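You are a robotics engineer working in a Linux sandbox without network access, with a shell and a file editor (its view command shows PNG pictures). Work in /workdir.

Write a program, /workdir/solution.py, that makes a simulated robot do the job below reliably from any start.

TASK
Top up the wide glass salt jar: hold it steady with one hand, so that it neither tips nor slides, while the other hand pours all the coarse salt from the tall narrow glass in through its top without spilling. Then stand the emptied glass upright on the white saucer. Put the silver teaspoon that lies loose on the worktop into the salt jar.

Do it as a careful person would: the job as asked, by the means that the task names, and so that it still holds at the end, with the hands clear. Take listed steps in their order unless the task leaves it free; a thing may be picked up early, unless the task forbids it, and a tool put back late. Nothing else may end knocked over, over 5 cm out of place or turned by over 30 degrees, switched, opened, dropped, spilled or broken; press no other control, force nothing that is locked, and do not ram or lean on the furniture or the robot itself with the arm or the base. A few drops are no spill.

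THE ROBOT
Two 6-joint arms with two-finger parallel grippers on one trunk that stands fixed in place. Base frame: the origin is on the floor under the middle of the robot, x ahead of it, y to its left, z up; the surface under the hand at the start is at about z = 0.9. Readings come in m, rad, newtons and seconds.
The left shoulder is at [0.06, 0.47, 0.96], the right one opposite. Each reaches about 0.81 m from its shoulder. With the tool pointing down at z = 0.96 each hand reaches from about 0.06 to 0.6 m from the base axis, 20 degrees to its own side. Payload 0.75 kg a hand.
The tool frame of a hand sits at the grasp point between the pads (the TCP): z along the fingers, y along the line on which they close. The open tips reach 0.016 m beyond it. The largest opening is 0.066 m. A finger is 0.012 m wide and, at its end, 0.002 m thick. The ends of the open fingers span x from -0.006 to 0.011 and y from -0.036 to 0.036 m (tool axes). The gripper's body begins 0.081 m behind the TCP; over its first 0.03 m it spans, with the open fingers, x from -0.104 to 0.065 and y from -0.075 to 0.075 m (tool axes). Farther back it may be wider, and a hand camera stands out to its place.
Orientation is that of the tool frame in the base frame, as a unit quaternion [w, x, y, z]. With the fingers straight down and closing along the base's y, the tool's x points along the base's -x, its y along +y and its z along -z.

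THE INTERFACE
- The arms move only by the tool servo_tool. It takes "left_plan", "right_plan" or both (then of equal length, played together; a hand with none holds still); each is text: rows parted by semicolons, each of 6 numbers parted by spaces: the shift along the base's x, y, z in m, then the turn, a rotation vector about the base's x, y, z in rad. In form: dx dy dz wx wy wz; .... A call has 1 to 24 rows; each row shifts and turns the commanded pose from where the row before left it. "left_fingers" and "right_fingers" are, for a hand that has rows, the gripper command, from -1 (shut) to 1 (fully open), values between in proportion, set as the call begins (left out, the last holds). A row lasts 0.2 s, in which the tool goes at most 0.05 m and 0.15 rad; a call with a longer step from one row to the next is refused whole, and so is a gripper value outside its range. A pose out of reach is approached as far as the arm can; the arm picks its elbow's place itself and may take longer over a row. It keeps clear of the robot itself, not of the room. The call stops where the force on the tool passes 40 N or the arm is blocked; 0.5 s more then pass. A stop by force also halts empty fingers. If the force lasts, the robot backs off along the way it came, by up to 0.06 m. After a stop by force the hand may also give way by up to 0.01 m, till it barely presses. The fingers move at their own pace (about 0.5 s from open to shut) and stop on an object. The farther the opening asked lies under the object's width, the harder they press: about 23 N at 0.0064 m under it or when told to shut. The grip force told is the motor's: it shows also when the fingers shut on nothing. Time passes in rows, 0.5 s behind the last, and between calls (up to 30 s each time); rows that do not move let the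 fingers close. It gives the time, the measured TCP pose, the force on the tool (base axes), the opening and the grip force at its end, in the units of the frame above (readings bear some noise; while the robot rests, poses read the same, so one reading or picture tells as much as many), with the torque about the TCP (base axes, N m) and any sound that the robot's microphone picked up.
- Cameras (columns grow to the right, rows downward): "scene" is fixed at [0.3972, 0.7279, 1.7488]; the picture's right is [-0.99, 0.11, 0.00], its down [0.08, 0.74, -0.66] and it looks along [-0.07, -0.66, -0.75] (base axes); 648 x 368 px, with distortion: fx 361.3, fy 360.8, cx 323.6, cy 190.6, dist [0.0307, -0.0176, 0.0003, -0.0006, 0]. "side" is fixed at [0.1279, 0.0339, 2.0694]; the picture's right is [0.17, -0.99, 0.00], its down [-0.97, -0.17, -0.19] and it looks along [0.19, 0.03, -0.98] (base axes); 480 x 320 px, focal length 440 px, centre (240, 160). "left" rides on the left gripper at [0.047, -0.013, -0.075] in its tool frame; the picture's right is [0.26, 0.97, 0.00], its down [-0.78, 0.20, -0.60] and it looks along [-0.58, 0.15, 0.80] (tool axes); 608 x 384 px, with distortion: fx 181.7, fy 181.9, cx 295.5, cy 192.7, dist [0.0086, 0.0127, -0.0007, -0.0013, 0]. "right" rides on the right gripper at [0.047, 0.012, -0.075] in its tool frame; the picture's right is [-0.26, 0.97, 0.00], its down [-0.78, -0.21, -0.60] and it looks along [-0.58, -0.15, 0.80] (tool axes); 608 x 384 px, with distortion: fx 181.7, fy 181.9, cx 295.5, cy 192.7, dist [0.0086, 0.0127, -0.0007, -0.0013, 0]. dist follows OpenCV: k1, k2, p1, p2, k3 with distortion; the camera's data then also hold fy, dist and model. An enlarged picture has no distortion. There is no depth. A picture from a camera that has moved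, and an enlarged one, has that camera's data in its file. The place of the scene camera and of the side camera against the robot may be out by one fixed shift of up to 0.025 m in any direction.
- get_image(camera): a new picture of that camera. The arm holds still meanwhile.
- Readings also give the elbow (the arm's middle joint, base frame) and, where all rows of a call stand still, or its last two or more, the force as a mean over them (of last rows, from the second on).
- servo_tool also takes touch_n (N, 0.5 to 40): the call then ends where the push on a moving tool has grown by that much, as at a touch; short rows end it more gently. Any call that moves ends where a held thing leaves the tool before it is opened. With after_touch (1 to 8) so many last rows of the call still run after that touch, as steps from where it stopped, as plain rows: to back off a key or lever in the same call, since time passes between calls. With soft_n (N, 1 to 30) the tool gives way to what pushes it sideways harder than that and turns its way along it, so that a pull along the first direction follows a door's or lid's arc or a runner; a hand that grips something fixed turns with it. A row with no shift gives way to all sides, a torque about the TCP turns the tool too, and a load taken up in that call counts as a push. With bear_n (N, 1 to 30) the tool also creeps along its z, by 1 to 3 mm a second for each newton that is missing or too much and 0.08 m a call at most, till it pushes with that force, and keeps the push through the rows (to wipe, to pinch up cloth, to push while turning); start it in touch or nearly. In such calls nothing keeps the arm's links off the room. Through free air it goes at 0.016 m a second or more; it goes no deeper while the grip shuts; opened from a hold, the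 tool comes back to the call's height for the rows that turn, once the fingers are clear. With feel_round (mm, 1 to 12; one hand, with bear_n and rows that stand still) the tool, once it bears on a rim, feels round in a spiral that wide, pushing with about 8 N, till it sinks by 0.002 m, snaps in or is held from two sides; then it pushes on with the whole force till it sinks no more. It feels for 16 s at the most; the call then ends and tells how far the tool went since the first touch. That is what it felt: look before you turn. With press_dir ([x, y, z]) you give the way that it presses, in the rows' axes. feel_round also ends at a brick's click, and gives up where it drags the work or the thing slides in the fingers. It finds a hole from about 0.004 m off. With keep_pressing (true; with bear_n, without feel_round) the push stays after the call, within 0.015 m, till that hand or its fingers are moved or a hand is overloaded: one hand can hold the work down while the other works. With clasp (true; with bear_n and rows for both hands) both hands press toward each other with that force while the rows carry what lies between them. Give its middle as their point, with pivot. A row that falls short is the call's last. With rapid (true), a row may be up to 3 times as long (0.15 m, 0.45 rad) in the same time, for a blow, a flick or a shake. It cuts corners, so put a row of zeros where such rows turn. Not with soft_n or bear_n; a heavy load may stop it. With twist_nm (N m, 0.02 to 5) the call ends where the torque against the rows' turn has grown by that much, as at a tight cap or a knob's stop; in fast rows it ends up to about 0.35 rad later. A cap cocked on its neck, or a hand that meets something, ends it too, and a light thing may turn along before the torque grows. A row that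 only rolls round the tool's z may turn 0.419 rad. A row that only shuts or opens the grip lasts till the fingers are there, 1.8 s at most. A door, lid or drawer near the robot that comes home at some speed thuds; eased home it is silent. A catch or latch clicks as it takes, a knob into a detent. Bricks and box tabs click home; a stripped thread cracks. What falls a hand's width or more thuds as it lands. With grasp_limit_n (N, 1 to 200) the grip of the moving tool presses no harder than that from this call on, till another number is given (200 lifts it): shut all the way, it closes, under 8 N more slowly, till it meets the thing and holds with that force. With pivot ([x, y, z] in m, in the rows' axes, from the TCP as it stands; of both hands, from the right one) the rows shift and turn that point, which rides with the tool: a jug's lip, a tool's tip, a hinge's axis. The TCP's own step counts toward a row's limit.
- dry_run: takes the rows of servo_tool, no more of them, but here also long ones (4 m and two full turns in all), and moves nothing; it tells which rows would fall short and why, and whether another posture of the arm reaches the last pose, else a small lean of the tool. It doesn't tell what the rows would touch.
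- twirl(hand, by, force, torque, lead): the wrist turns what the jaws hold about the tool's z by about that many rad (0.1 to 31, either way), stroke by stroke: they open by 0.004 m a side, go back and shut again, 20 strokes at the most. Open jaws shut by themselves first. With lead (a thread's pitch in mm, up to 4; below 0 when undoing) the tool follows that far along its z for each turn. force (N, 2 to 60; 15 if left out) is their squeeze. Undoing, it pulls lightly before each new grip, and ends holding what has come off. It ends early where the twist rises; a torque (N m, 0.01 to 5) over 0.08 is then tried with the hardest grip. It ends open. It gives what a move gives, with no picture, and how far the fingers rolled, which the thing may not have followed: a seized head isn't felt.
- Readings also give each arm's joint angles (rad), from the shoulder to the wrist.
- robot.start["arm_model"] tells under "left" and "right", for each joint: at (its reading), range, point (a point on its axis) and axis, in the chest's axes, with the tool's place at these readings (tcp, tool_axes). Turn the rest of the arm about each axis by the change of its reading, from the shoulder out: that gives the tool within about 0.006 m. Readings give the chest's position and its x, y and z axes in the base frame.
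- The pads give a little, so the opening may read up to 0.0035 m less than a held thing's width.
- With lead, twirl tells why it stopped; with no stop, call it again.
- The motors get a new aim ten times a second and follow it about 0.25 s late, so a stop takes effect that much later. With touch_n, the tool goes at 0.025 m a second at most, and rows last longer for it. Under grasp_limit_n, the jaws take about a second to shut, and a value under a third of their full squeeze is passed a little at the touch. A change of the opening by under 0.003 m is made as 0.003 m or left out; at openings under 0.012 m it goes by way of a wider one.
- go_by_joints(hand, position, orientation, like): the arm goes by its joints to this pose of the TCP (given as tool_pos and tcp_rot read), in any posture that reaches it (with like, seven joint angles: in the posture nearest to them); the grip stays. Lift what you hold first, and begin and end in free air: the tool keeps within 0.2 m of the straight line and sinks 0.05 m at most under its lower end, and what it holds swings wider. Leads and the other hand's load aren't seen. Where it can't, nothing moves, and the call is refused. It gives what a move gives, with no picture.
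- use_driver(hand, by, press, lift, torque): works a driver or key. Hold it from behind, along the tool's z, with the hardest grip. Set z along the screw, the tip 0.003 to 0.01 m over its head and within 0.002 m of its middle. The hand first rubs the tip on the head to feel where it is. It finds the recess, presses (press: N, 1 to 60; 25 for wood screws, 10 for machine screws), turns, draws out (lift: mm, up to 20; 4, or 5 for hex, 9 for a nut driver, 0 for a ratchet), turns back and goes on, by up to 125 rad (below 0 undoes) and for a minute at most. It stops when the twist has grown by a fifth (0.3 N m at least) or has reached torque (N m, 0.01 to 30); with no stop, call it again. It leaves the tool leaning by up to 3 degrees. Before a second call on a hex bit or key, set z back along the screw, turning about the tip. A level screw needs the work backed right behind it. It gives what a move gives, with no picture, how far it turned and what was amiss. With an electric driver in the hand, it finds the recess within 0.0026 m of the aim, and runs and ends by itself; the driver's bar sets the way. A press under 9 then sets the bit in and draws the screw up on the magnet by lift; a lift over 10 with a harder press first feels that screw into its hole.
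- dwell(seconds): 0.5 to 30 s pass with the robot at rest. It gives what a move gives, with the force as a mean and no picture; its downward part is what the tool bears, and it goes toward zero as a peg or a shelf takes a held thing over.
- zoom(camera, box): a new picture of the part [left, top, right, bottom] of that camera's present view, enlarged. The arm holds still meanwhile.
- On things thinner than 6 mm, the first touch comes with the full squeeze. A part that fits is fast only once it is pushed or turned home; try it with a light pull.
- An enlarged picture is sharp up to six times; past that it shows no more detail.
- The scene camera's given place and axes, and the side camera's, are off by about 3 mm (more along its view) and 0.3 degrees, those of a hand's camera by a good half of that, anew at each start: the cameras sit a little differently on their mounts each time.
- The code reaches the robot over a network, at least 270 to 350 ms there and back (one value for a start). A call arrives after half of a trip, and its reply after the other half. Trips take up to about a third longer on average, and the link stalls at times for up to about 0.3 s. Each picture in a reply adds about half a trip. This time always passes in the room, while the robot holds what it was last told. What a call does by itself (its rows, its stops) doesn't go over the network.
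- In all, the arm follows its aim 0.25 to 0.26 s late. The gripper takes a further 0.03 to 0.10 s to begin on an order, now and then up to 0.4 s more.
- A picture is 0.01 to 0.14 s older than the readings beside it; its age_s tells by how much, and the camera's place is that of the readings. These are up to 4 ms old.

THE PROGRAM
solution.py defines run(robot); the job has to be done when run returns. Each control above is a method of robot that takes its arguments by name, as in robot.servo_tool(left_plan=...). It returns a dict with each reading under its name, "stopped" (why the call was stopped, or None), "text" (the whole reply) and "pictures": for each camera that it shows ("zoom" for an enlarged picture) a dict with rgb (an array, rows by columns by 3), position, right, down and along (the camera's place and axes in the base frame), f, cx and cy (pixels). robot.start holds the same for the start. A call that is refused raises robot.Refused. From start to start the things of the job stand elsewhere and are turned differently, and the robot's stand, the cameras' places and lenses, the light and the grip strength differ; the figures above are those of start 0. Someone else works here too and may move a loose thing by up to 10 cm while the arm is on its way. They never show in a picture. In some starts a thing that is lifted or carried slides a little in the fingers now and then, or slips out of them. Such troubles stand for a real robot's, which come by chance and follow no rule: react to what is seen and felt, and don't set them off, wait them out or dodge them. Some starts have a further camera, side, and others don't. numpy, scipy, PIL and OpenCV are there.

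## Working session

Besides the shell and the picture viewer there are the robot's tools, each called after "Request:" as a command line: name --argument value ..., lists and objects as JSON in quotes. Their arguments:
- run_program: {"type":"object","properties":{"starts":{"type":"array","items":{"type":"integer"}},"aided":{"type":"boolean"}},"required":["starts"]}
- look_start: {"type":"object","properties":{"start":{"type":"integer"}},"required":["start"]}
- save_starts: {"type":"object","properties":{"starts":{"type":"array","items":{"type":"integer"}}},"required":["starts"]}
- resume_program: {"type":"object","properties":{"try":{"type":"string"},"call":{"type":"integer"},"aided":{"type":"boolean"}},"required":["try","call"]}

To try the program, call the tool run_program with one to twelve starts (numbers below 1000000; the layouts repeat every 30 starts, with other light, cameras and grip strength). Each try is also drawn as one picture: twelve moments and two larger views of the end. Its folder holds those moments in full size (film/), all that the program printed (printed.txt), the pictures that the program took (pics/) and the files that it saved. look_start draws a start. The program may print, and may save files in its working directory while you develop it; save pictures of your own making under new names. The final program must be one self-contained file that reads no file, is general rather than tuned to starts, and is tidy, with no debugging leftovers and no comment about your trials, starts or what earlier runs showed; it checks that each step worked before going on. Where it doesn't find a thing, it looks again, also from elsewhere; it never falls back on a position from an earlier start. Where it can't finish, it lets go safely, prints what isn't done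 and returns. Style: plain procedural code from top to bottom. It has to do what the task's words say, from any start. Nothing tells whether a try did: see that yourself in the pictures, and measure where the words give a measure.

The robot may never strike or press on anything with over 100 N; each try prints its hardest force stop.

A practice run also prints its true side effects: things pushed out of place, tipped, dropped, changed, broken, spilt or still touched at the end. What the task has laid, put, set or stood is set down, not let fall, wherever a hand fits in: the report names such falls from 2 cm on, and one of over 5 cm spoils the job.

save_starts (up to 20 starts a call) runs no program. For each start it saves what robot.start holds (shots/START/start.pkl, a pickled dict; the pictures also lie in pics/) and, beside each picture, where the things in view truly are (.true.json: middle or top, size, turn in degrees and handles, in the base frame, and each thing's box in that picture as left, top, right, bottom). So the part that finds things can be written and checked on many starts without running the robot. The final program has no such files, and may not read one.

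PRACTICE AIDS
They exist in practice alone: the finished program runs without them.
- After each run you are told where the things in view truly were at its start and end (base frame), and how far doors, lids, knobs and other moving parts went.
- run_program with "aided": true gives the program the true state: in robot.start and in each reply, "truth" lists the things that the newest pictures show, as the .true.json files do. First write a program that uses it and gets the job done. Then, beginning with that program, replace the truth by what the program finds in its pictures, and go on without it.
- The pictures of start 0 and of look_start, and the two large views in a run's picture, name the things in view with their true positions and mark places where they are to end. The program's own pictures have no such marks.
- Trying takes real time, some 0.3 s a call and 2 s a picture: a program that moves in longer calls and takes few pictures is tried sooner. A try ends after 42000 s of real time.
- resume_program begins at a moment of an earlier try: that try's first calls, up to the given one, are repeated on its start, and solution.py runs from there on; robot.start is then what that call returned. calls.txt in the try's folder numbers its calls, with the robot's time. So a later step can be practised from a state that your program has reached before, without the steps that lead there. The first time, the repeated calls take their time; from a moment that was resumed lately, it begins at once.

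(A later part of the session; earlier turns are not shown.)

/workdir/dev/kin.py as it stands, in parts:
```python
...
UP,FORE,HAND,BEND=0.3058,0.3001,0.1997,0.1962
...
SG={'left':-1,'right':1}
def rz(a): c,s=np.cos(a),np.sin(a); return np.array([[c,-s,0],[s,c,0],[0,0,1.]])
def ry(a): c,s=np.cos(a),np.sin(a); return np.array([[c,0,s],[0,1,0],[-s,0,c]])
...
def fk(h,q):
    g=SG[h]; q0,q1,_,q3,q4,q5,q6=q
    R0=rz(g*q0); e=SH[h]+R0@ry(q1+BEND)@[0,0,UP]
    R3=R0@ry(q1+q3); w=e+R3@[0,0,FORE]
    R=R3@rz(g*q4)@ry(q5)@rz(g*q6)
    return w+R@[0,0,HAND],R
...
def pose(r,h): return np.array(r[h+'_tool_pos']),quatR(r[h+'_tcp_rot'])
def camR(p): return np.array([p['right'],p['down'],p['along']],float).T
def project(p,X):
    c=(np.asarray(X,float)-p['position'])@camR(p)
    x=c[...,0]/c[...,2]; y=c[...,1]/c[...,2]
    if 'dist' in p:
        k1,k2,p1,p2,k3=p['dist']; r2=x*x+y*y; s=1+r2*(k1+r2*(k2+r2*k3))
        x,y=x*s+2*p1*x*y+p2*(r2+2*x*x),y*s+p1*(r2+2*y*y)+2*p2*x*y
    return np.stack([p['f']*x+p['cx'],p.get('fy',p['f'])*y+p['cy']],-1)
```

View /workdir/v/m2.png

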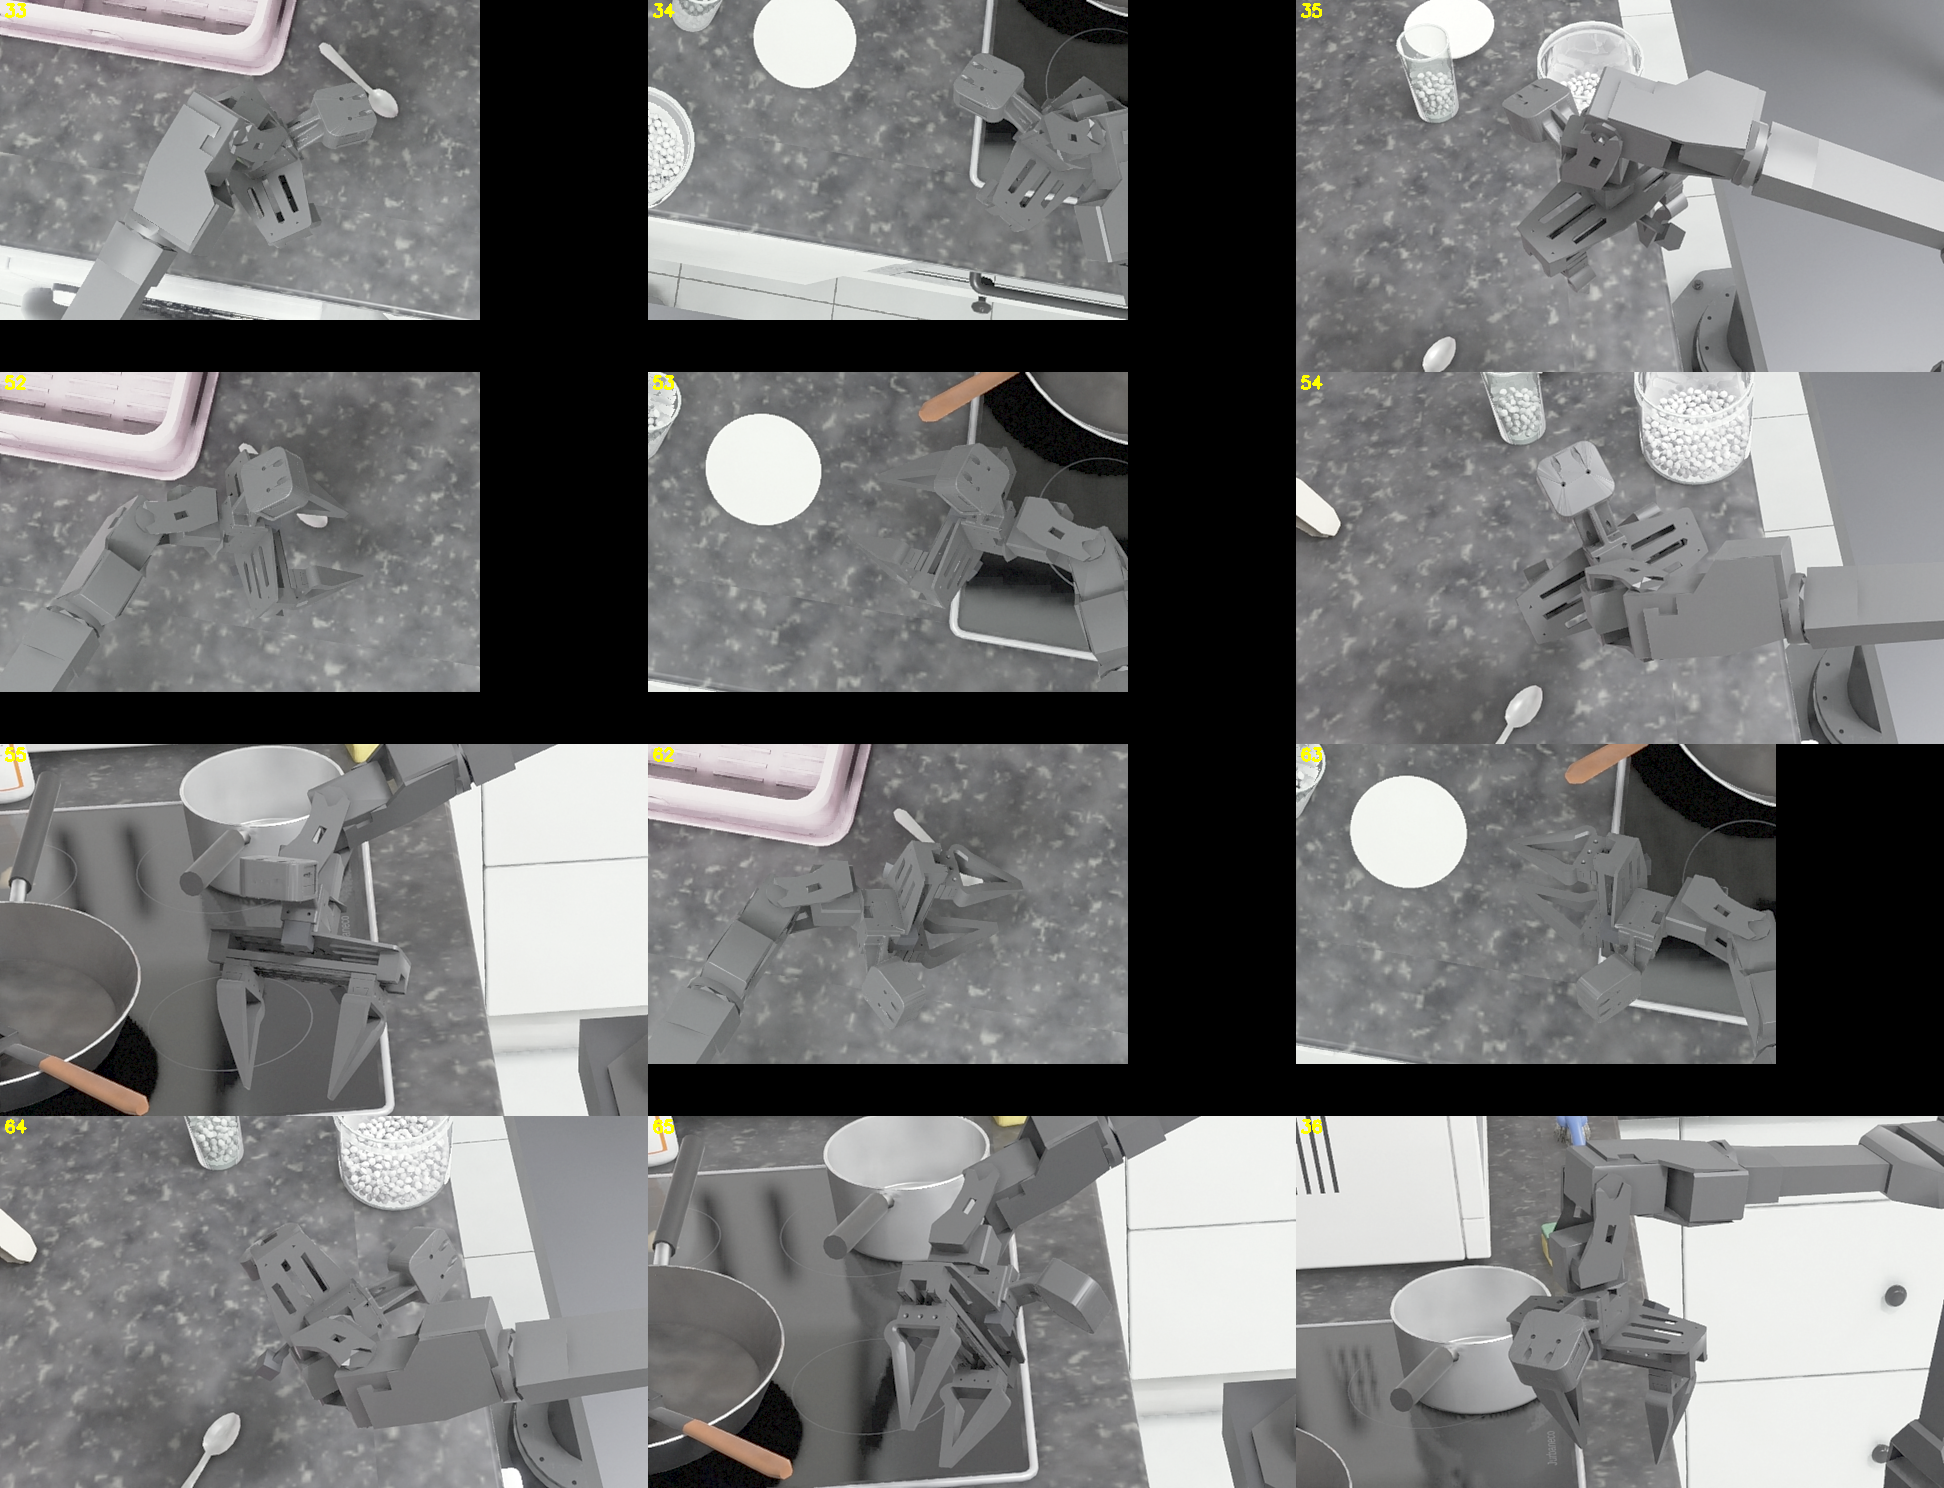

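View /workdir/v/m1.png

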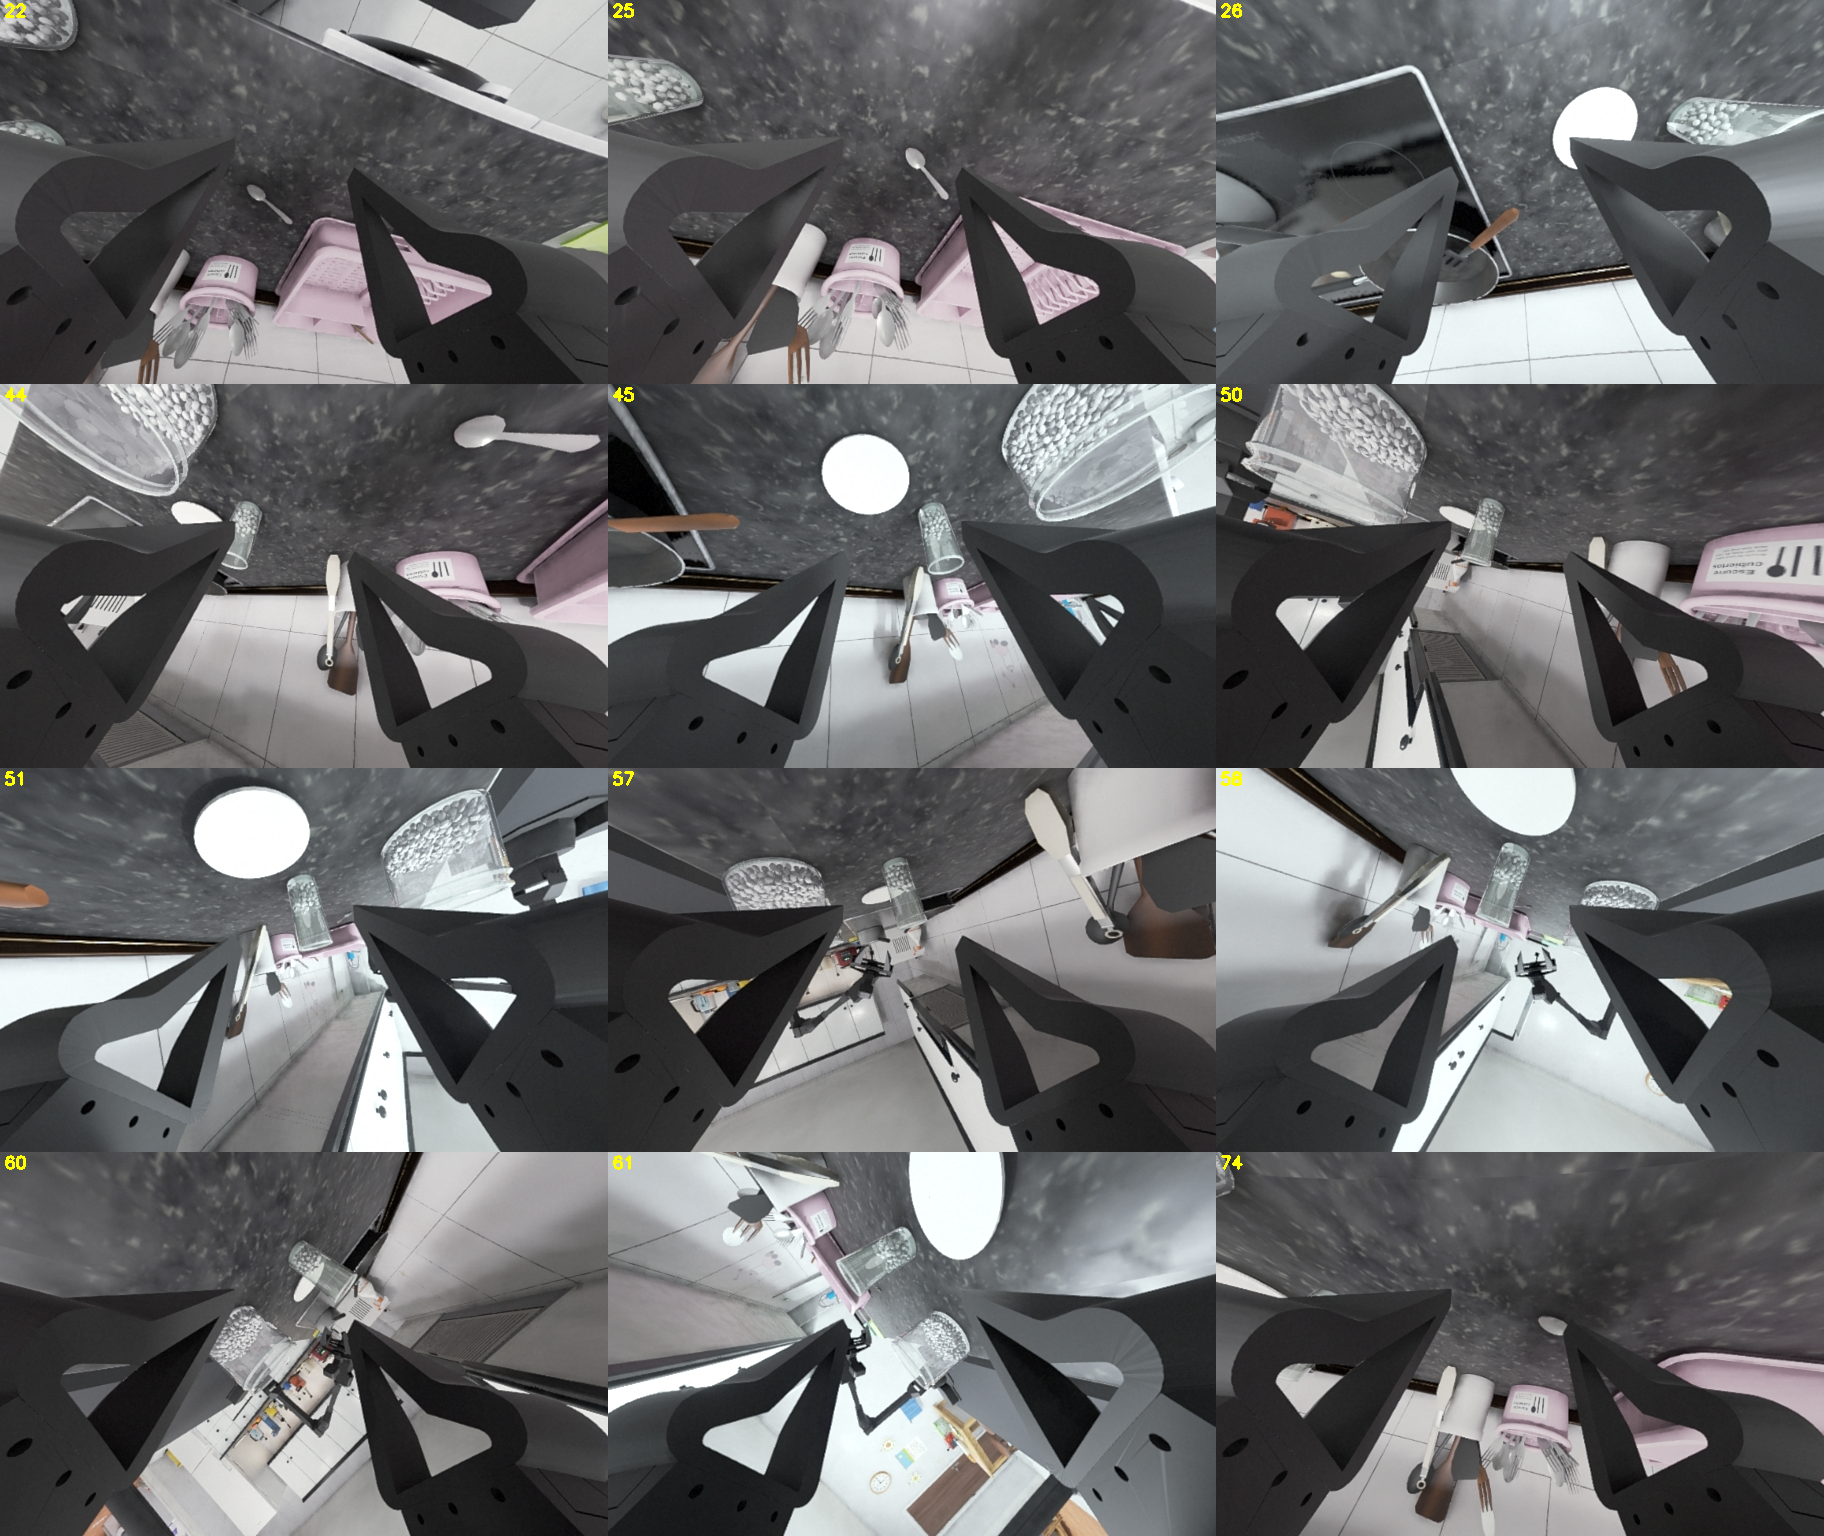

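```bash
cd /workdir; cat > dev/reg.py <<'E'
from kin import *
from scipy.optimize import least_squares
TOP=0.9; RES=0.00125; X0,Y0=0.15,-0.65; NX,NY=560,1040
GX,GY=np.meshgrid(X0+RES*np.arange(NX),Y0+RES*np.arange(NY),indexing='ij')
GRID=np.stack([GX,GY,np.full_like(GX,TOP)],-1)
def ortho(p,z=TOP):
    G=GRID.copy(); G[...,2]=z
    c=(G-p['position'])@camR(p)
    ok=(c[...,2]>0.02)&(np.hypot(c[...,0],c[...,1])<2.1*c[...,2])
    G[~ok]=p['position']+p['along']
    uv=project(p,G).astype(np.float32)
    H,W=p['rgb'].shape[:2]
    ok&=(uv[...,0]>1)&(uv[...,0]<W-2)&(uv[...,1]>1)&(uv[...,1]<H-2)
    uv[~ok]=-10
    im=cv2.remap(p['rgb'],uv[...,0],uv[...,1],cv2.INTER_CUBIC)
    d=np.linalg.norm(c,axis=-1)
    coarse=c[...,2]/p['f']*d/(p['position'][2]-z)
    return im,ok,coarse,uv
def band(im,ok):
    g=np.log(im.astype(np.float32).mean(-1)+12); m=ok.astype(np.float32)
    a=cv2.GaussianBlur(g*m,(0,0),1.0)/(cv2.GaussianBlur(m,(0,0),1.0)+1e-4)
    b=cv2.GaussianBlur(g*m,(0,0),6)/(cv2.GaussianBlur(m,(0,0),6)+1e-4)
    return np.clip(a-b,-.25,.35)*m
def moved(p,x):
    q=dict(p); R=Rot.from_rotvec(x[3:]).as_matrix()
    q['position']=p['position']+x[:3]
    for k in ('right','down','along'): q[k]=R@p[k]
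    return q
def fixaxes(p):
    u,_,v=np.linalg.svd(camR(p)); R=u@v; q=dict(p); q['right'],q['down'],q['along']=R.T; return q
def register(p,M,hand=True,verbose=False):
    x=np.zeros(6); h=18
    for it,S in enumerate((44,12,5)):
        q=moved(p,x); im,ok,coarse,uv=ortho(q)
        ok&=coarse<0.006
        if hand: ok&=(uv[...,1]<135)
        B=band(im,ok)
        good=cv2.erode(ok.astype(np.uint8),np.ones((2*h-6,2*h-6),np.uint8))>0
        st=max(10,int(np.sqrt(good.sum()/200)))
        P=[];U=[]
        for i in range(h+S,NX-h-S,st):
            for j in range(h+S,NY-h-S,st):
                if not good[i,j]: continue
                r=cv2.matchTemplate(M[i-h-S:i+h+S+1,j-h-S:j+h+S+1],B[i-h:i+h+1,j-h:j+h+1],cv2.TM_CCOEFF_NORMED)
                _,v,_,(b,a)=cv2.minMaxLoc(r)
                if v<0.45 or min(a,b)==0 or max(a,b)==2*S: continue
                da=(r[a-1,b]-r[a+1,b])/(2*(r[a-1,b]+r[a+1,b]-2*v)-1e-9); db=(r[a,b-1]-r[a,b+1])/(2*(r[a,b-1]+r[a,b+1]-2*v)-1e-9)
                P.append([X0+RES*(i+a+da-S),Y0+RES*(j+b+db-S),TOP]); U.append(GRID[i,j]-q['position'])
        if len(P)<6: return None
        P=np.array(P); U=np.array(U)@Rot.from_rotvec(x[3:]).as_matrix()
        def res(x):
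            d=U@Rot.from_rotvec(x[3:]).as_matrix().T; o=p['position']+x[:3]
            return (o+d*((TOP-o[2])/d[:,2:]))[:,:2]-P[:,:2]
        def fit(x,sel,c): return least_squares(lambda x:np.r_[res(x)[sel].ravel()/c,x[:3]/0.05,x[3:]/0.2],x,loss='cauchy').x
        if it==0:
            e=res(x); D=np.linalg.norm(e[:,None]-e[None],axis=-1); k=(D<0.004+0.1*np.linalg.norm(P[:,None]-P[None],axis=-1).clip(0,0.08)); sel=k[k.sum(1).argmax()]
            x=fit(x,sel,0.004)
        for c in (0.003,0.001): x=fit(x,slice(None),c)
        e=np.linalg.norm(res(x),axis=1); inl=e<0.002
        if verbose: print(it,len(P),inl.sum(),np.median(e))
    return x,inl.sum(),len(P),np.sqrt(np.mean(e[inl]**2)) if inl.any() else 9
def makemap(pics):
    best=np.full((NX,NY),9.); M=np.zeros((NX,NY),np.float32); C=np.zeros((NX,NY,3),np.uint8)
    for p in pics:
        im,ok,coarse,uv=ortho(p); B=band(im,ok); t=ok&(coarse<best); M[t]=B[t]; C[t]=im[t]; best[t]=coarse[t]
    return M,C
E
cat > dev/t1.py <<'E'
from reg import *
import sys
L=pickle.load(open(sys.argv[1]+'/log.pkl','rb'))
cam=sys.argv[2]
pics=[L[0][2]['pictures'][cam]]+[r['pictures']['zoom'] for n,k,r,c in L[1:15] if n=='zoom' and k['camera']==cam]
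M,C=makemap([fixaxes(p) for p in pics])
cv2.imwrite('v/map.png',np.vstack([C[...,::-1],cv2.cvtColor(np.clip(128+M*400,0,255).astype(np.uint8),cv2.COLOR_GRAY2BGR)]))
out=[]
for i,(n,k,r,c) in enumerate(L):
    if 'time' in r: last=r
    if n=='get_image':
        h=k['camera']; p=fixaxes(r['pictures'][h]); t=time.time(); z=register(p,M)
        if z is None: print(i,h,None); continue
        x,ni,n_,rms=z
        tp,R=pose(last,h); tt=p['position']+x[:3]+Rot.from_rotvec(x[3:]).apply(tp-p['position'])
        print(i,h[0],'tcp',((tt-tp)*1000).round(1),'rot',np.degrees(x[3:]).round(1),'intool',np.degrees(R.T@x[3:]).round(1),ni,n_,round(rms*1000,2),np.round(last[h+'_joint angles'],2),round(time.time()-t,1))
        out.append(dict(h=h,x=x,ni=ni,n=n_,cam={a:b for a,b in p.items() if a!='rgb'},q=last[h+'_joint angles'],tp=tp,R=R,F=last[h+'_contact_force'],Tq=last[h+'_ft_torque']))
pickle.dump(out,open(sys.argv[1]+'/reg_%s.pkl'%cam,'wb'))
E
python3 dev/t1.py runs/004_start0 side | sort -k2,2 -s; python3 dev/t1.py runs/004_start13 side | sort -k2,2 -s
```

```text
19 l tcp [  2.1 -15.2  -5.7] rot [-1.4 -1.2  3.9] intool [ 1.5 -1.2 -3.8] 144 146 0.46 [-0.   -0.34  0.    1.58  0.    1.9  -0.  ] 0.4
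22 l tcp [  0.4 -14.4  -4.1] rot [-2.1 -0.5  4.1] intool [ 2.1 -0.5 -4.1] 147 149 0.69 [ 0.4  -0.15  0.    1.54 -0.    1.76  0.39] 0.4
25 l tcp [ -1.1 -12.6  -4.5] rot [-2.1 -0.5  3.9] intool [ 2.1 -0.5 -3.9] 174 180 0.37 [ 0.45  0.3   0.    0.98 -0.    1.87  0.45] 0.4
28 l tcp [  0.5 -14.5  -4. ] rot [-2.  -0.5  4.2] intool [ 2.1 -0.4 -4.1] 144 145 0.72 [ 0.4  -0.11  0.    1.52 -0.    1.75  0.4 ] 0.4
31 l tcp [  2.6 -15.9  -4.2] rot [-1.7 -0.3  4. ] intool [ 0.7 -1.7 -4. ] 112 124 0.49 [ 0.39 -0.12  0.    1.53  0.    1.75 -0.65] 0.4
38 l tcp [ -0.7 -14.8  -3.9] rot [-2.2 -0.7  4. ] intool [ 1.6  1.6 -4. ] 128 154 0.54 [ 0.4  -0.12  0.    1.53 -0.01  1.76  1.44] 0.4
41 l tcp [  1.2 -13.5  -2.1] rot [-3.1  0.3  3.9] intool [ 1.  -2.  -4.5] 106 133 0.23 [ 0.47 -0.26  0.    1.71  0.11  1.39 -0.31] 0.4
44 l tcp [ -0.1 -12.2  -1.1] rot [-3.5  1.   3.7] intool [ 0.9 -1.8 -4.8] 114 126 0.51 [ 0.6  -0.04  0.    1.51  0.1   1.17 -0.2 ] 0.4
47 l tcp [  1.7 -12.4   0.8] rot [-2.2  1.8  4.1] intool [-0.9 -1.8 -4.5] 95 110 0.5 [ 0.4   0.02  0.    1.52  0.6   1.24 -1.08] 0.4
50 l tcp [ 3.  -9.8  0.4] rot [-2.3  2.   4.2] intool [-1.4 -1.6 -4.7] 135 140 0.32 [ 0.22  0.01  0.    1.83  0.88  0.99 -1.38] 0.4
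57 l tcp [ 3.4 -9.   0.7] rot [-2.1  2.5  4. ] intool [-2.2  0.2 -4.7] 110 121 0.37 [ 0.17  0.    0.    1.93  1.16  0.97 -2.34] 0.4
60 l tcp [ 3.2 -9.   2.1] rot [-2.1  2.6  3.9] intool [-1.5  1.5 -4.7] 174 180 0.44 [ 0.17  0.    0.    1.93  1.14  0.97 -3.06] 0.4
67 l tcp [ 3.2 -9.9  0.2] rot [-2.3  2.   4.1] intool [-1.2 -1.7 -4.7] 148 154 0.4 [ 0.22 -0.01  0.    1.84  0.9   0.98 -1.26] 0.4
74 l tcp [  1.2 -13.2  -0.1] rot [-3.3  0.3  4.3] intool [ 1.1 -1.3 -5.1] 165 165 0.28 [ 0.41 -0.1   0.    1.96  0.08  0.85 -0.02] 0.4
77 l tcp [ -1.6 -14.3  -2.8] rot [-3.9 -0.3  3.6] intool [ 1.7 -0.1 -5. ] 213 216 0.4 [ 0.58 -0.13  0.    1.85 -0.32  1.03  0.8 ] 0.4
80 l tcp [ -2.7 -14.3  -5.4] rot [-4.5 -0.5  2.6] intool [ 1.1  1.2 -5. ] 169 194 0.62 [ 0.77 -0.13  0.    1.91 -0.79  1.09  1.52] 0.4
83 l tcp [  0.5 -14.9  -3.4] rot [-2.  -0.4  4.1] intool [ 2.  -0.2 -4.1] 148 154 0.64 [ 0.4  -0.14  0.    1.53 -0.    1.75  0.53] 0.4
86 l tcp [  1.7 -15.4  -5.3] rot [-1.4 -1.2  3.9] intool [ 1.6 -1.  -3.9] 141 141 0.34 [ 0.01 -0.32  0.    1.58  0.    1.89  0.13] 0.4
20 r tcp [ 4.5  1.7 -4.1] rot [ 1.6 -0.4  1.1] intool [-1.6 -0.4 -1.1] 138 142 0.43 [-0.   -0.34  0.    1.58  0.    1.9   0.  ] 0.4
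23 r tcp [ 0.6  0.7 -4.1] rot [1.3 0.2 0.7] intool [-1.3  0.2 -0.7] 159 164 0.64 [ 0.39 -0.14  0.    1.54 -0.    1.76  0.39] 0.5
26 r tcp [ 4.  -3.2 -5. ] rot [1.7 1.3 1.1] intool [-1.7  1.3 -1.1] 151 168 0.51 [ 0.46  0.3   0.    0.98 -0.    1.87  0.45] 0.4
29 r tcp [ 0.9  0.5 -3.9] rot [1.4 0.3 0.7] intool [-1.4  0.3 -0.7] 156 162 0.69 [ 0.4  -0.11  0.    1.52 -0.    1.76  0.4 ] 0.4
32 r tcp [ 4.9  0.5 -3. ] rot [1.3 1.4 0.5] intool [-1.8 -0.4 -0.5] 64 77 0.63 [ 0.39 -0.12  0.    1.52  0.    1.75 -0.65] 0.4
39 r tcp [ 1.5  0.9 -3.7] rot [1.1 0.3 0.7] intool [-0.3  1.1 -0.8] 152 169 0.38 [ 0.4  -0.12  0.    1.52 -0.01  1.76  1.44] 0.4
42 r tcp [ 2.   0.2 -1.7] rot [0.9 0.7 0.6] intool [-1.2 -0.1 -0.2] 93 106 0.53 [ 0.47 -0.26  0.    1.71  0.11  1.39 -0.32] 0.4
45 r tcp [-1.6 -4.7 -4.1] rot [ 1.2 -0.   0.5] intool [-1.  -0.9 -0.1] 72 97 0.65 [ 0.6  -0.03  0.    1.5   0.1   1.17 -0.2 ] 0.4
48 r tcp [ 0.2 -5.7 -0.9] rot [ 1.6 -0.4  0. ] intool [ 0.1 -1.7 -0.1] 72 77 0.58 [ 0.4   0.02  0.    1.51  0.6   1.25 -1.08] 0.4
51 r tcp [ 2.7 -7.2  0.9] rot [ 1.3 -0.6 -0.8] intool [ 0.6 -1.5  0.4] 74 78 0.45 [ 0.23  0.02  0.    1.82  0.88  0.99 -1.38] 0.4
58 r tcp [ 2.7 -8.2  0.7] rot [ 1.2 -0.7 -1.3] intool [ 1.8 -0.3  0.4] 90 100 0.52 [ 0.17  0.    0.    1.93  1.16  0.97 -2.34] 0.4
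61 r tcp [ 12.6 -23.9 -16.1] rot [5.6 0.4 0.3] intool [ 4.8 -2.2  1.7] 29 56 1.23 [ 0.17  0.    0.    1.93  1.14  0.97 -3.06] 0.4
68 r tcp [ 8.3 -0.4 -6.8] rot [-2.  -1.   1.1] intool [ 0.4  1.5 -1.9] 25 56 1.05 [ 0.22 -0.01  0.    1.83  0.89  0.99 -1.25] 0.4
75 r tcp [ 0.8 -3.7 -1.8] rot [ 1.1 -0.  -0.1] intool [-0.9 -0.5  0.5] 141 145 0.44 [ 0.41 -0.09  0.    1.96  0.08  0.86 -0.02] 0.4
78 r tcp [-0.6 -3.  -5.9] rot [0.8 0.2 0.4] intool [-0.9  0.3  0.1] 92 98 0.57 [ 0.58 -0.13  0.    1.85 -0.32  1.03  0.81] 0.4
81 r tcp [-0.9 -4.7 -8.2] rot [0.4 1.  0.3] intool [-0.1  1.1 -0.2] 169 177 0.58 [ 0.77 -0.13  0.    1.9  -0.79  1.1   1.52] 0.4
84 r tcp [ 0.6  0.9 -3.9] rot [1.3 0.2 0.7] intool [-1.3  0.4 -0.7] 158 163 0.58 [ 0.4  -0.14  0.    1.53 -0.    1.75  0.52] 0.4
87 r tcp [ 4.7  1.4 -3.9] rot [ 1.6 -0.3  1.1] intool [-1.6 -0.  -1.1] 131 136 0.38 [ 0.   -0.32  0.    1.57  0.    1.9   0.13] 0.4
19 l tcp [-1.3  5.8 -1.7] rot [-0.1  0.8 -1.2] intool [0.1 0.8 1.2] 140 144 0.55 [-0.   -0.34  0.    1.58  0.    1.9   0.  ] 0.4
22 l tcp [-3.3  6.1 -0. ] rot [ 0.5  0.7 -1. ] intool [-0.5  0.7  1. ] 129 133 0.34 [ 0.39 -0.14  0.    1.54  0.    1.75  0.39] 0.4
25 l tcp [-4.9  6.6 -0.8] rot [ 0.6  0.5 -1. ] intool [-0.6  0.5  1. ] 178 188 0.42 [ 0.45  0.3   0.    0.97 -0.    1.87  0.45] 0.4
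28 l tcp [-3.3  5.9 -0.3] rot [ 0.4  0.7 -1. ] intool [-0.4  0.7  1. ] 126 128 0.31 [ 0.4  -0.11  0.    1.51 -0.    1.76  0.4 ] 0.4
31 l tcp [-3.4  7.4 -0.4] rot [ 0.5  0.6 -0.9] intool [0.3 0.8 0.9] 113 113 0.38 [ 0.39 -0.12  0.    1.52  0.    1.76 -0.65] 0.4
38 l tcp [-3.6  3.9 -0.5] rot [ 0.8  0.5 -1. ] intool [-0.8 -0.4  1. ] 156 172 0.63 [ 0.4  -0.12  0.    1.52 -0.01  1.76  1.44] 0.4
41 l tcp [-4.3  7.9 -1.6] rot [ 0.8  0.3 -1. ] intool [-0.   0.7  1. ] 118 130 0.39 [ 0.47 -0.26  0.    1.7   0.11  1.39 -0.32] 0.4
44 l tcp [-5.9  9.  -3.2] rot [ 0.9 -0.2 -1. ] intool [-0.2  0.5  1.2] 108 113 0.65 [ 0.6  -0.03  0.    1.51  0.1   1.17 -0.2 ] 0.4
47 l tcp [-5.7  8.6 -4.2] rot [ 0.3 -0.6 -0.8] intool [0.1 0.2 1. ] 82 85 0.3 [ 0.4   0.02  0.    1.51  0.6   1.25 -1.07] 0.4
50 l tcp [-6.   7.6 -2.4] rot [ 0.2 -0.7 -0.7] intool [ 0.1 -0.   1. ] 110 113 0.31 [ 0.22  0.01  0.    1.83  0.88  0.99 -1.39] 0.4
57 l tcp [-4.2  8.4 -2.6] rot [-0.1 -0.7 -0.9] intool [ 0.1 -0.5  1. ] 131 131 0.41 [ 0.17 -0.    0.    1.93  1.15  0.97 -2.33] 0.4
60 l tcp [-2.6  8.7 -2.3] rot [-0.2 -0.5 -1. ] intool [-0.2 -0.7  0.9] 182 184 0.25 [ 0.17 -0.    0.    1.93  1.14  0.97 -3.06] 0.4
67 l tcp [-6.3  7.2 -2.2] rot [ 0.3 -0.7 -0.7] intool [0. 0. 1.] 124 125 0.31 [ 0.22 -0.01  0.    1.83  0.89  0.99 -1.26] 0.4
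74 l tcp [-5.8  7.2 -1.3] rot [ 0.8 -0.1 -0.8] intool [-0.4  0.3  1.1] 98 112 0.33 [ 0.41 -0.1   0.    1.96  0.07  0.86 -0.02] 0.4
77 l tcp [-5.2  6.5 -1.9] rot [ 1.2  0.3 -0.6] intool [-0.8  0.2  1.1] 186 200 0.42 [ 0.58 -0.14  0.    1.85 -0.31  1.03  0.8 ] 0.4
80 l tcp [-4.3  6.6 -2. ] rot [ 1.5  0.3 -0.1] intool [-1.  -0.3  1.1] 141 147 0.41 [ 0.76 -0.13  0.    1.91 -0.78  1.09  1.51] 0.4
83 l tcp [-4.5  5.7 -0.2] rot [ 0.6  0.4 -1. ] intool [-0.6  0.4  1. ] 128 132 0.38 [ 0.39 -0.14  0.    1.53  0.    1.75  0.52] 0.4
86 l tcp [-2.4  5.5 -1.4] rot [-0.1  0.6 -1.2] intool [-0.   0.7  1.2] 150 152 0.46 [ 0.   -0.32  0.    1.57  0.    1.9   0.13] 0.4
20 r tcp [ 1.2 14.9 -6.3] rot [-0.9 -2.3  0.3] intool [ 0.9 -2.3 -0.3] 91 117 0.69 [ 0.   -0.34  0.    1.58 -0.    1.9   0.  ] 0.4
23 r tcp [-0.2 17.5 -4.2] rot [-0.2 -2.8  0.4] intool [ 0.2 -2.8 -0.3] 121 152 0.64 [ 0.39 -0.15  0.    1.54 -0.01  1.76  0.39] 0.4
26 r tcp [-2.  18.6 -5.6] rot [-0.1 -2.9  0.3] intool [ 0.1 -2.9 -0.2] 149 186 0.68 [ 0.45  0.3   0.    0.98 -0.01  1.87  0.45] 0.4
29 r tcp [ 0.1 17.8 -4. ] rot [-0.3 -2.7  0.4] intool [ 0.3 -2.7 -0.3] 118 147 0.64 [ 0.4  -0.11  0.    1.52 -0.01  1.75  0.4 ] 0.4
32 r tcp [ 20.7  36.2 -13. ] rot [-5.7  3.9 -0.7] intool [-0.5  6.8  0.7] 61 78 1.06 [ 0.39 -0.12  0.    1.52  0.    1.75 -0.65] 0.4
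39 r tcp [ 2.8 17.2 -2.3] rot [-1.2 -2.4  0.4] intool [-1.5 -2.2 -0.4] 85 123 1.0 [ 0.4  -0.12  0.    1.52 -0.01  1.76  1.44] 0.4
42 r tcp [-3.2 18.7 -0.5] rot [-0.1 -2.8  0.3] intool [ 1.8 -1.9 -1. ] 99 116 0.53 [ 0.47 -0.26  0.    1.71  0.11  1.39 -0.32] 0.4
45 r tcp [-5.7 18.6  0.2] rot [ 0.3 -3.   0.5] intool [ 1.4 -2.3 -1.3] 99 112 0.75 [ 0.6  -0.03  0.    1.51  0.1   1.16 -0.2 ] 0.4
48 r tcp [-7.2 15.2 -3.5] rot [-0.2 -2.6 -0.4] intool [ 2.3 -0.3 -1.3] 88 96 0.3 [ 0.4   0.02  0.    1.52  0.61  1.25 -1.08] 0.4
51 r tcp [-8.3 15.3 -4.1] rot [-1.2 -2.2 -0.5] intool [ 2.   0.4 -1.6] 94 106 0.41 [ 0.22  0.01  0.    1.83  0.89  0.99 -1.39] 0.4
58 r tcp [-9.8 14.  -7. ] rot [-1.7 -1.6 -0.5] intool [ 0.5  1.8 -1.6] 172 182 0.37 [ 0.17  0.    0.    1.93  1.16  0.97 -2.34] 0.4
61 r tcp [-8.6 12.4 -8.8] rot [-1.8 -1.7 -0.5] intool [-0.9  1.7 -1.6] 198 199 0.35 [ 0.17  0.    0.    1.93  1.14  0.97 -3.05] 0.4
68 r tcp [-8.1 15.3 -3.6] rot [-1.2 -2.3 -0.6] intool [ 2.1  0.  -1.6] 101 117 0.39 [ 0.22 -0.01  0.    1.84  0.9   0.99 -1.26] 0.4
75 r tcp [-8.2 20.4  0.2] rot [-0.2 -4.  -0.4] intool [ 1.7 -3.6 -0.6] 73 153 1.13 [ 0.41 -0.1   0.    1.96  0.07  0.85 -0.02] 0.4
78 r tcp [-1.6 21.6  2.3] rot [-0.  -2.7  1.5] intool [-1.  -2.7 -1.3] 163 175 0.35 [ 0.58 -0.14  0.    1.85 -0.31  1.03  0.8 ] 0.4
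81 r tcp [-3.  22.9  2.4] rot [ 0.2 -2.3  2.5] intool [-2.7 -1.7 -1. ] 116 128 0.64 [ 0.77 -0.13  0.    1.91 -0.79  1.09  1.52] 0.4
84 r tcp [-0.1 17.8 -3.7] rot [-0.4 -2.8  0.3] intool [-0.  -2.9 -0.3] 134 160 0.61 [ 0.4  -0.14  0.    1.52  0.    1.75  0.52] 0.4
87 r tcp [ 0.8 14.9 -5.5] rot [-1.1 -2.4  0.2] intool [ 0.8 -2.5 -0.2] 85 110 0.59 [ 0.   -0.32  0.    1.57  0.    1.9   0.13] 0.4
```

View /workdir/v/map.png

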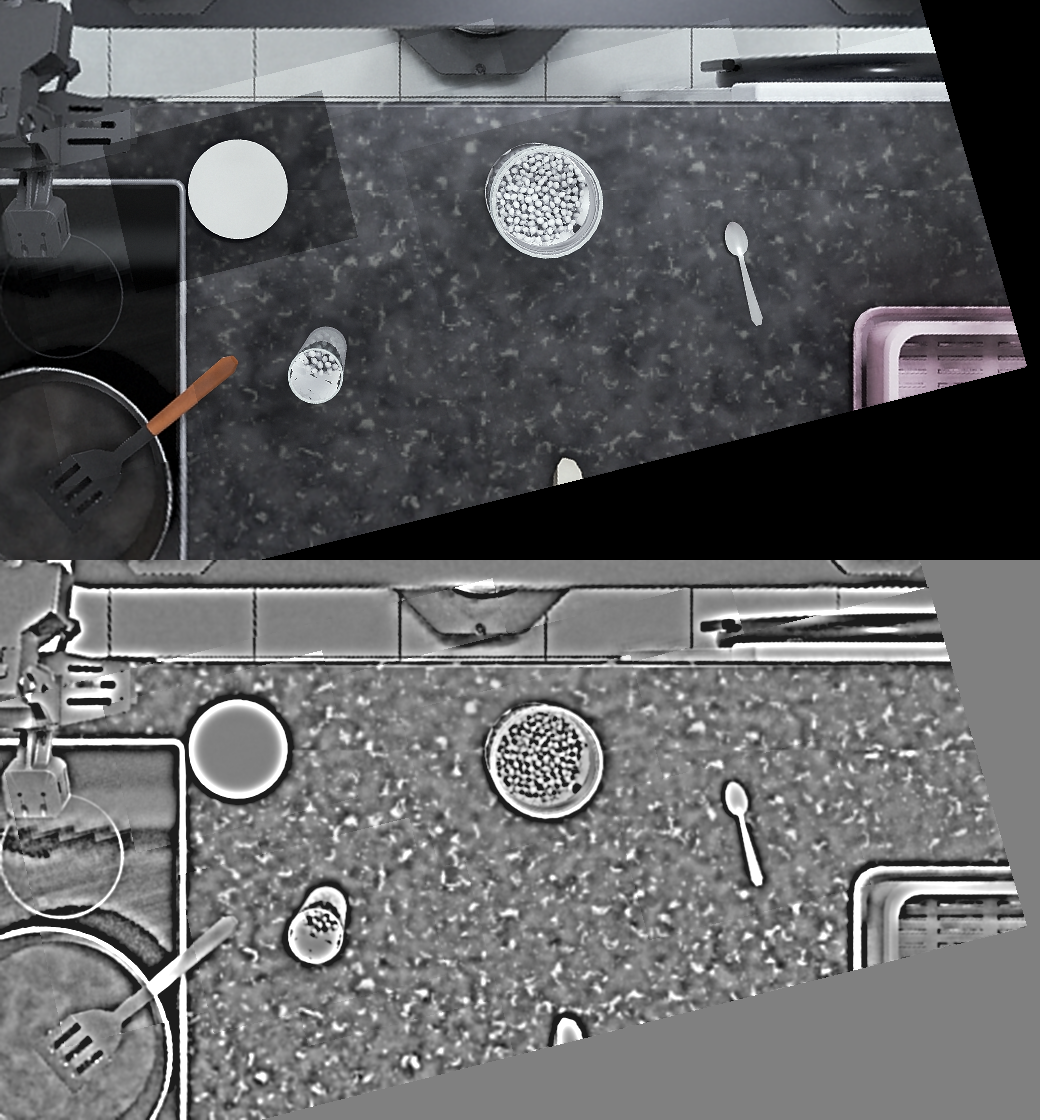

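```bash
cd /workdir; cat > dev/t2.py <<'E'
from reg import *
import sys
D=pickle.load(open(sys.argv[1]+'/reg_side.pkl','rb'))
D=[d for d in D if d['ni']>0.85*d['n'] and d['ni']>60]
def grav(h,q):
    # gravity torques about each joint for lumped masses
    def U(q):
        g=SG[h]; R0=rz(g*q[0]); e=R0@ry(q[1]+BEND)@[0,0,UP]; R3=R0@ry(q[1]+q[3]); w=e+R3@[0,0,FORE]
        R=R3@rz(g*q[4])@ry(q[5])@rz(g*q[6])
        return 9.81*(0.8*e[2]*0.7+0.75*(e[2]+w[2])/2+0.7*(w+R@[-0.02,0,0.09])[2])
    q=np.array(q); return np.array([-(U(q+1e-4*np.eye(7)[i])-U(q))/1e-4 for i in range(7)])
J=[0,1,3,4,5,6]
for h in ('left','right'):
  E=[d for d in D if d['h']==h]
  for d in E: d['g']=grav(h,d['q'])
  for mode in ('off','off+grav'):
    def res(x,prior=True):
        out=[]
        for d in E:
            q=np.array(d['q']); p0,R0=fk(h,q); q[J]+=x[:6]
            if mode!='off': q[[1,3,4,5]]+=x[19:23]*d['g'][[1,3,4,5]]
            p1,R1=fk(h,q)
            cp=R0.T@(d['cam']['position']-p0); cR=R0.T@camR(d['cam'])
            P=p1+R1@(cp+x[6:9]); RR=R1@Rot.from_rotvec(x[9:12]).as_matrix()@cR
            W=Rot.from_rotvec(x[15:18]).as_matrix(); c=np.array([.4,0,.9])
            P=c+(1+x[18])*W@(P-c)+x[12:15]; RR=W@RR
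            Pm=d['cam']['position']+d['x'][:3]; Rm=Rot.from_rotvec(d['x'][3:]).as_matrix()@camR(d['cam'])
            out.append(np.r_[(P-Pm)/0.001,Rot.from_matrix(RR@Rm.T).as_rotvec()/0.004])
        if not prior: return np.array(out)
        return np.r_[np.ravel(out),x[:6]/0.04,x[6:9]/0.002,x[9:12]/0.003,x[12:15]/0.015,x[15:18]/0.005,x[18]/0.015,x[19:23]/0.02]
    x=least_squares(res,np.zeros(23),loss='soft_l1').x
    r=res(x,False)
    print(h,mode,len(E),'off',np.degrees(x[:6]).round(2),'cam',(x[6:9]*1e3).round(1),np.degrees(x[9:12]).round(2),'world',(x[12:15]*1e3).round(1),np.degrees(x[15:18]).round(2),round(x[18],4),'k',np.degrees(x[19:]).round(2))
    print('   rms mm',r[:,:3].std(0).round(2),'deg',np.degrees(r[:,3:].std(0)*.004).round(2))
E
python3 dev/t2.py runs/004_start0;python3 dev/t2.py runs/004_start13
```

```text
left off 16 off [-0.54  0.05 -0.34  1.3  -1.16  3.67] cam [ 0.4  1.  -0.6] [ 0.03  0.09 -0.02] world [-4.8 -8.4 -0.8] [-0.21  0.14  0.04] -0.015 k [0. 0. 0. 0.]
   rms mm [0.54 0.37 0.46] deg [0.07 0.11 0.06]
left off+grav 16 off [-0.55  0.17 -0.5   1.31 -1.14  3.66] cam [ 0.4  1.  -0.6] [ 0.04  0.09 -0.02] world [-5.1 -8.4 -1.2] [-0.18  0.16  0.04] -0.0146 k [-0.02  0.03 -0.02 -0.16]
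   rms mm [0.55 0.38 0.46] deg [0.06 0.11 0.06]
right off 14 off [-0.59  0.38  0.32  1.82 -0.6  -1.09] cam [ 0.3  0.7 -1.7] [ 0.   -0.14 -0.01] world [ 0.7 -9.3  1.2] [-0.16 -0.37  0.01] -0.0138 k [0. 0. 0. 0.]
   rms mm [1.47 0.96 0.87] deg [0.18 0.33 0.08]
right off+grav 14 off [-0.62  0.85 -0.17  1.84 -0.56 -1.1 ] cam [ 0.6  0.7 -1.7] [-0.07 -0.06 -0.01] world [ -1.  -10.2  -1.1] [-0.32 -0.22  0.01] -0.0138 k [-0.09  0.03 -0.51 -0.3 ]
   rms mm [1.66 0.87 0.87] deg [0.17 0.35 0.07]
left off 18 off [-0.06  0.77 -0.06 -0.07  0.46 -1.1 ] cam [ 1.7 -1.2 -1.9] [-0.24 -0.09  0.01] world [-2.4  8.1  5. ] [-0.24 -0.46 -0.01] -0.0073 k [0. 0. 0. 0.]
   rms mm [1.07 0.63 0.54] deg [0.11 0.18 0.09]
left off+grav 18 off [-0.07  1.14 -0.63 -0.09  0.47 -1.11] cam [ 1.7 -1.2 -1.9] [-0.21 -0.09  0.01] world [-3.7  8.2  3. ] [-0.14 -0.28 -0.  ] -0.0061 k [-0.09  0.11 -0.2  -0.07]
   rms mm [0.93 0.64 0.6 ] deg [0.12 0.16 0.1 ]
right off 9 off [ 0.46 -0.25 -0.11 -1.45 -2.04 -0.29] cam [-0.5  3.2  0.2] [-0.06 -0.18 -0.01] world [-9.8  9.8 -1.6] [ 0.05  0.03 -0.03] -0.0155 k [0. 0. 0. 0.]
   rms mm [0.33 0.37 0.63] deg [0.06 0.07 0.06]
right off+grav 9 off [ 0.44 -0.2   0.35 -1.46 -1.98 -0.3 ] cam [-0.3  3.2  0.3] [-0.08 -0.11 -0.01] world [-10.6   9.   -2.1] [ 0.    0.07 -0.04] -0.017 k [ 0.01 -0.2  -0.23 -0.09]
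   rms mm [0.34 0.37 0.58] deg [0.07 0.07 0.06]
```

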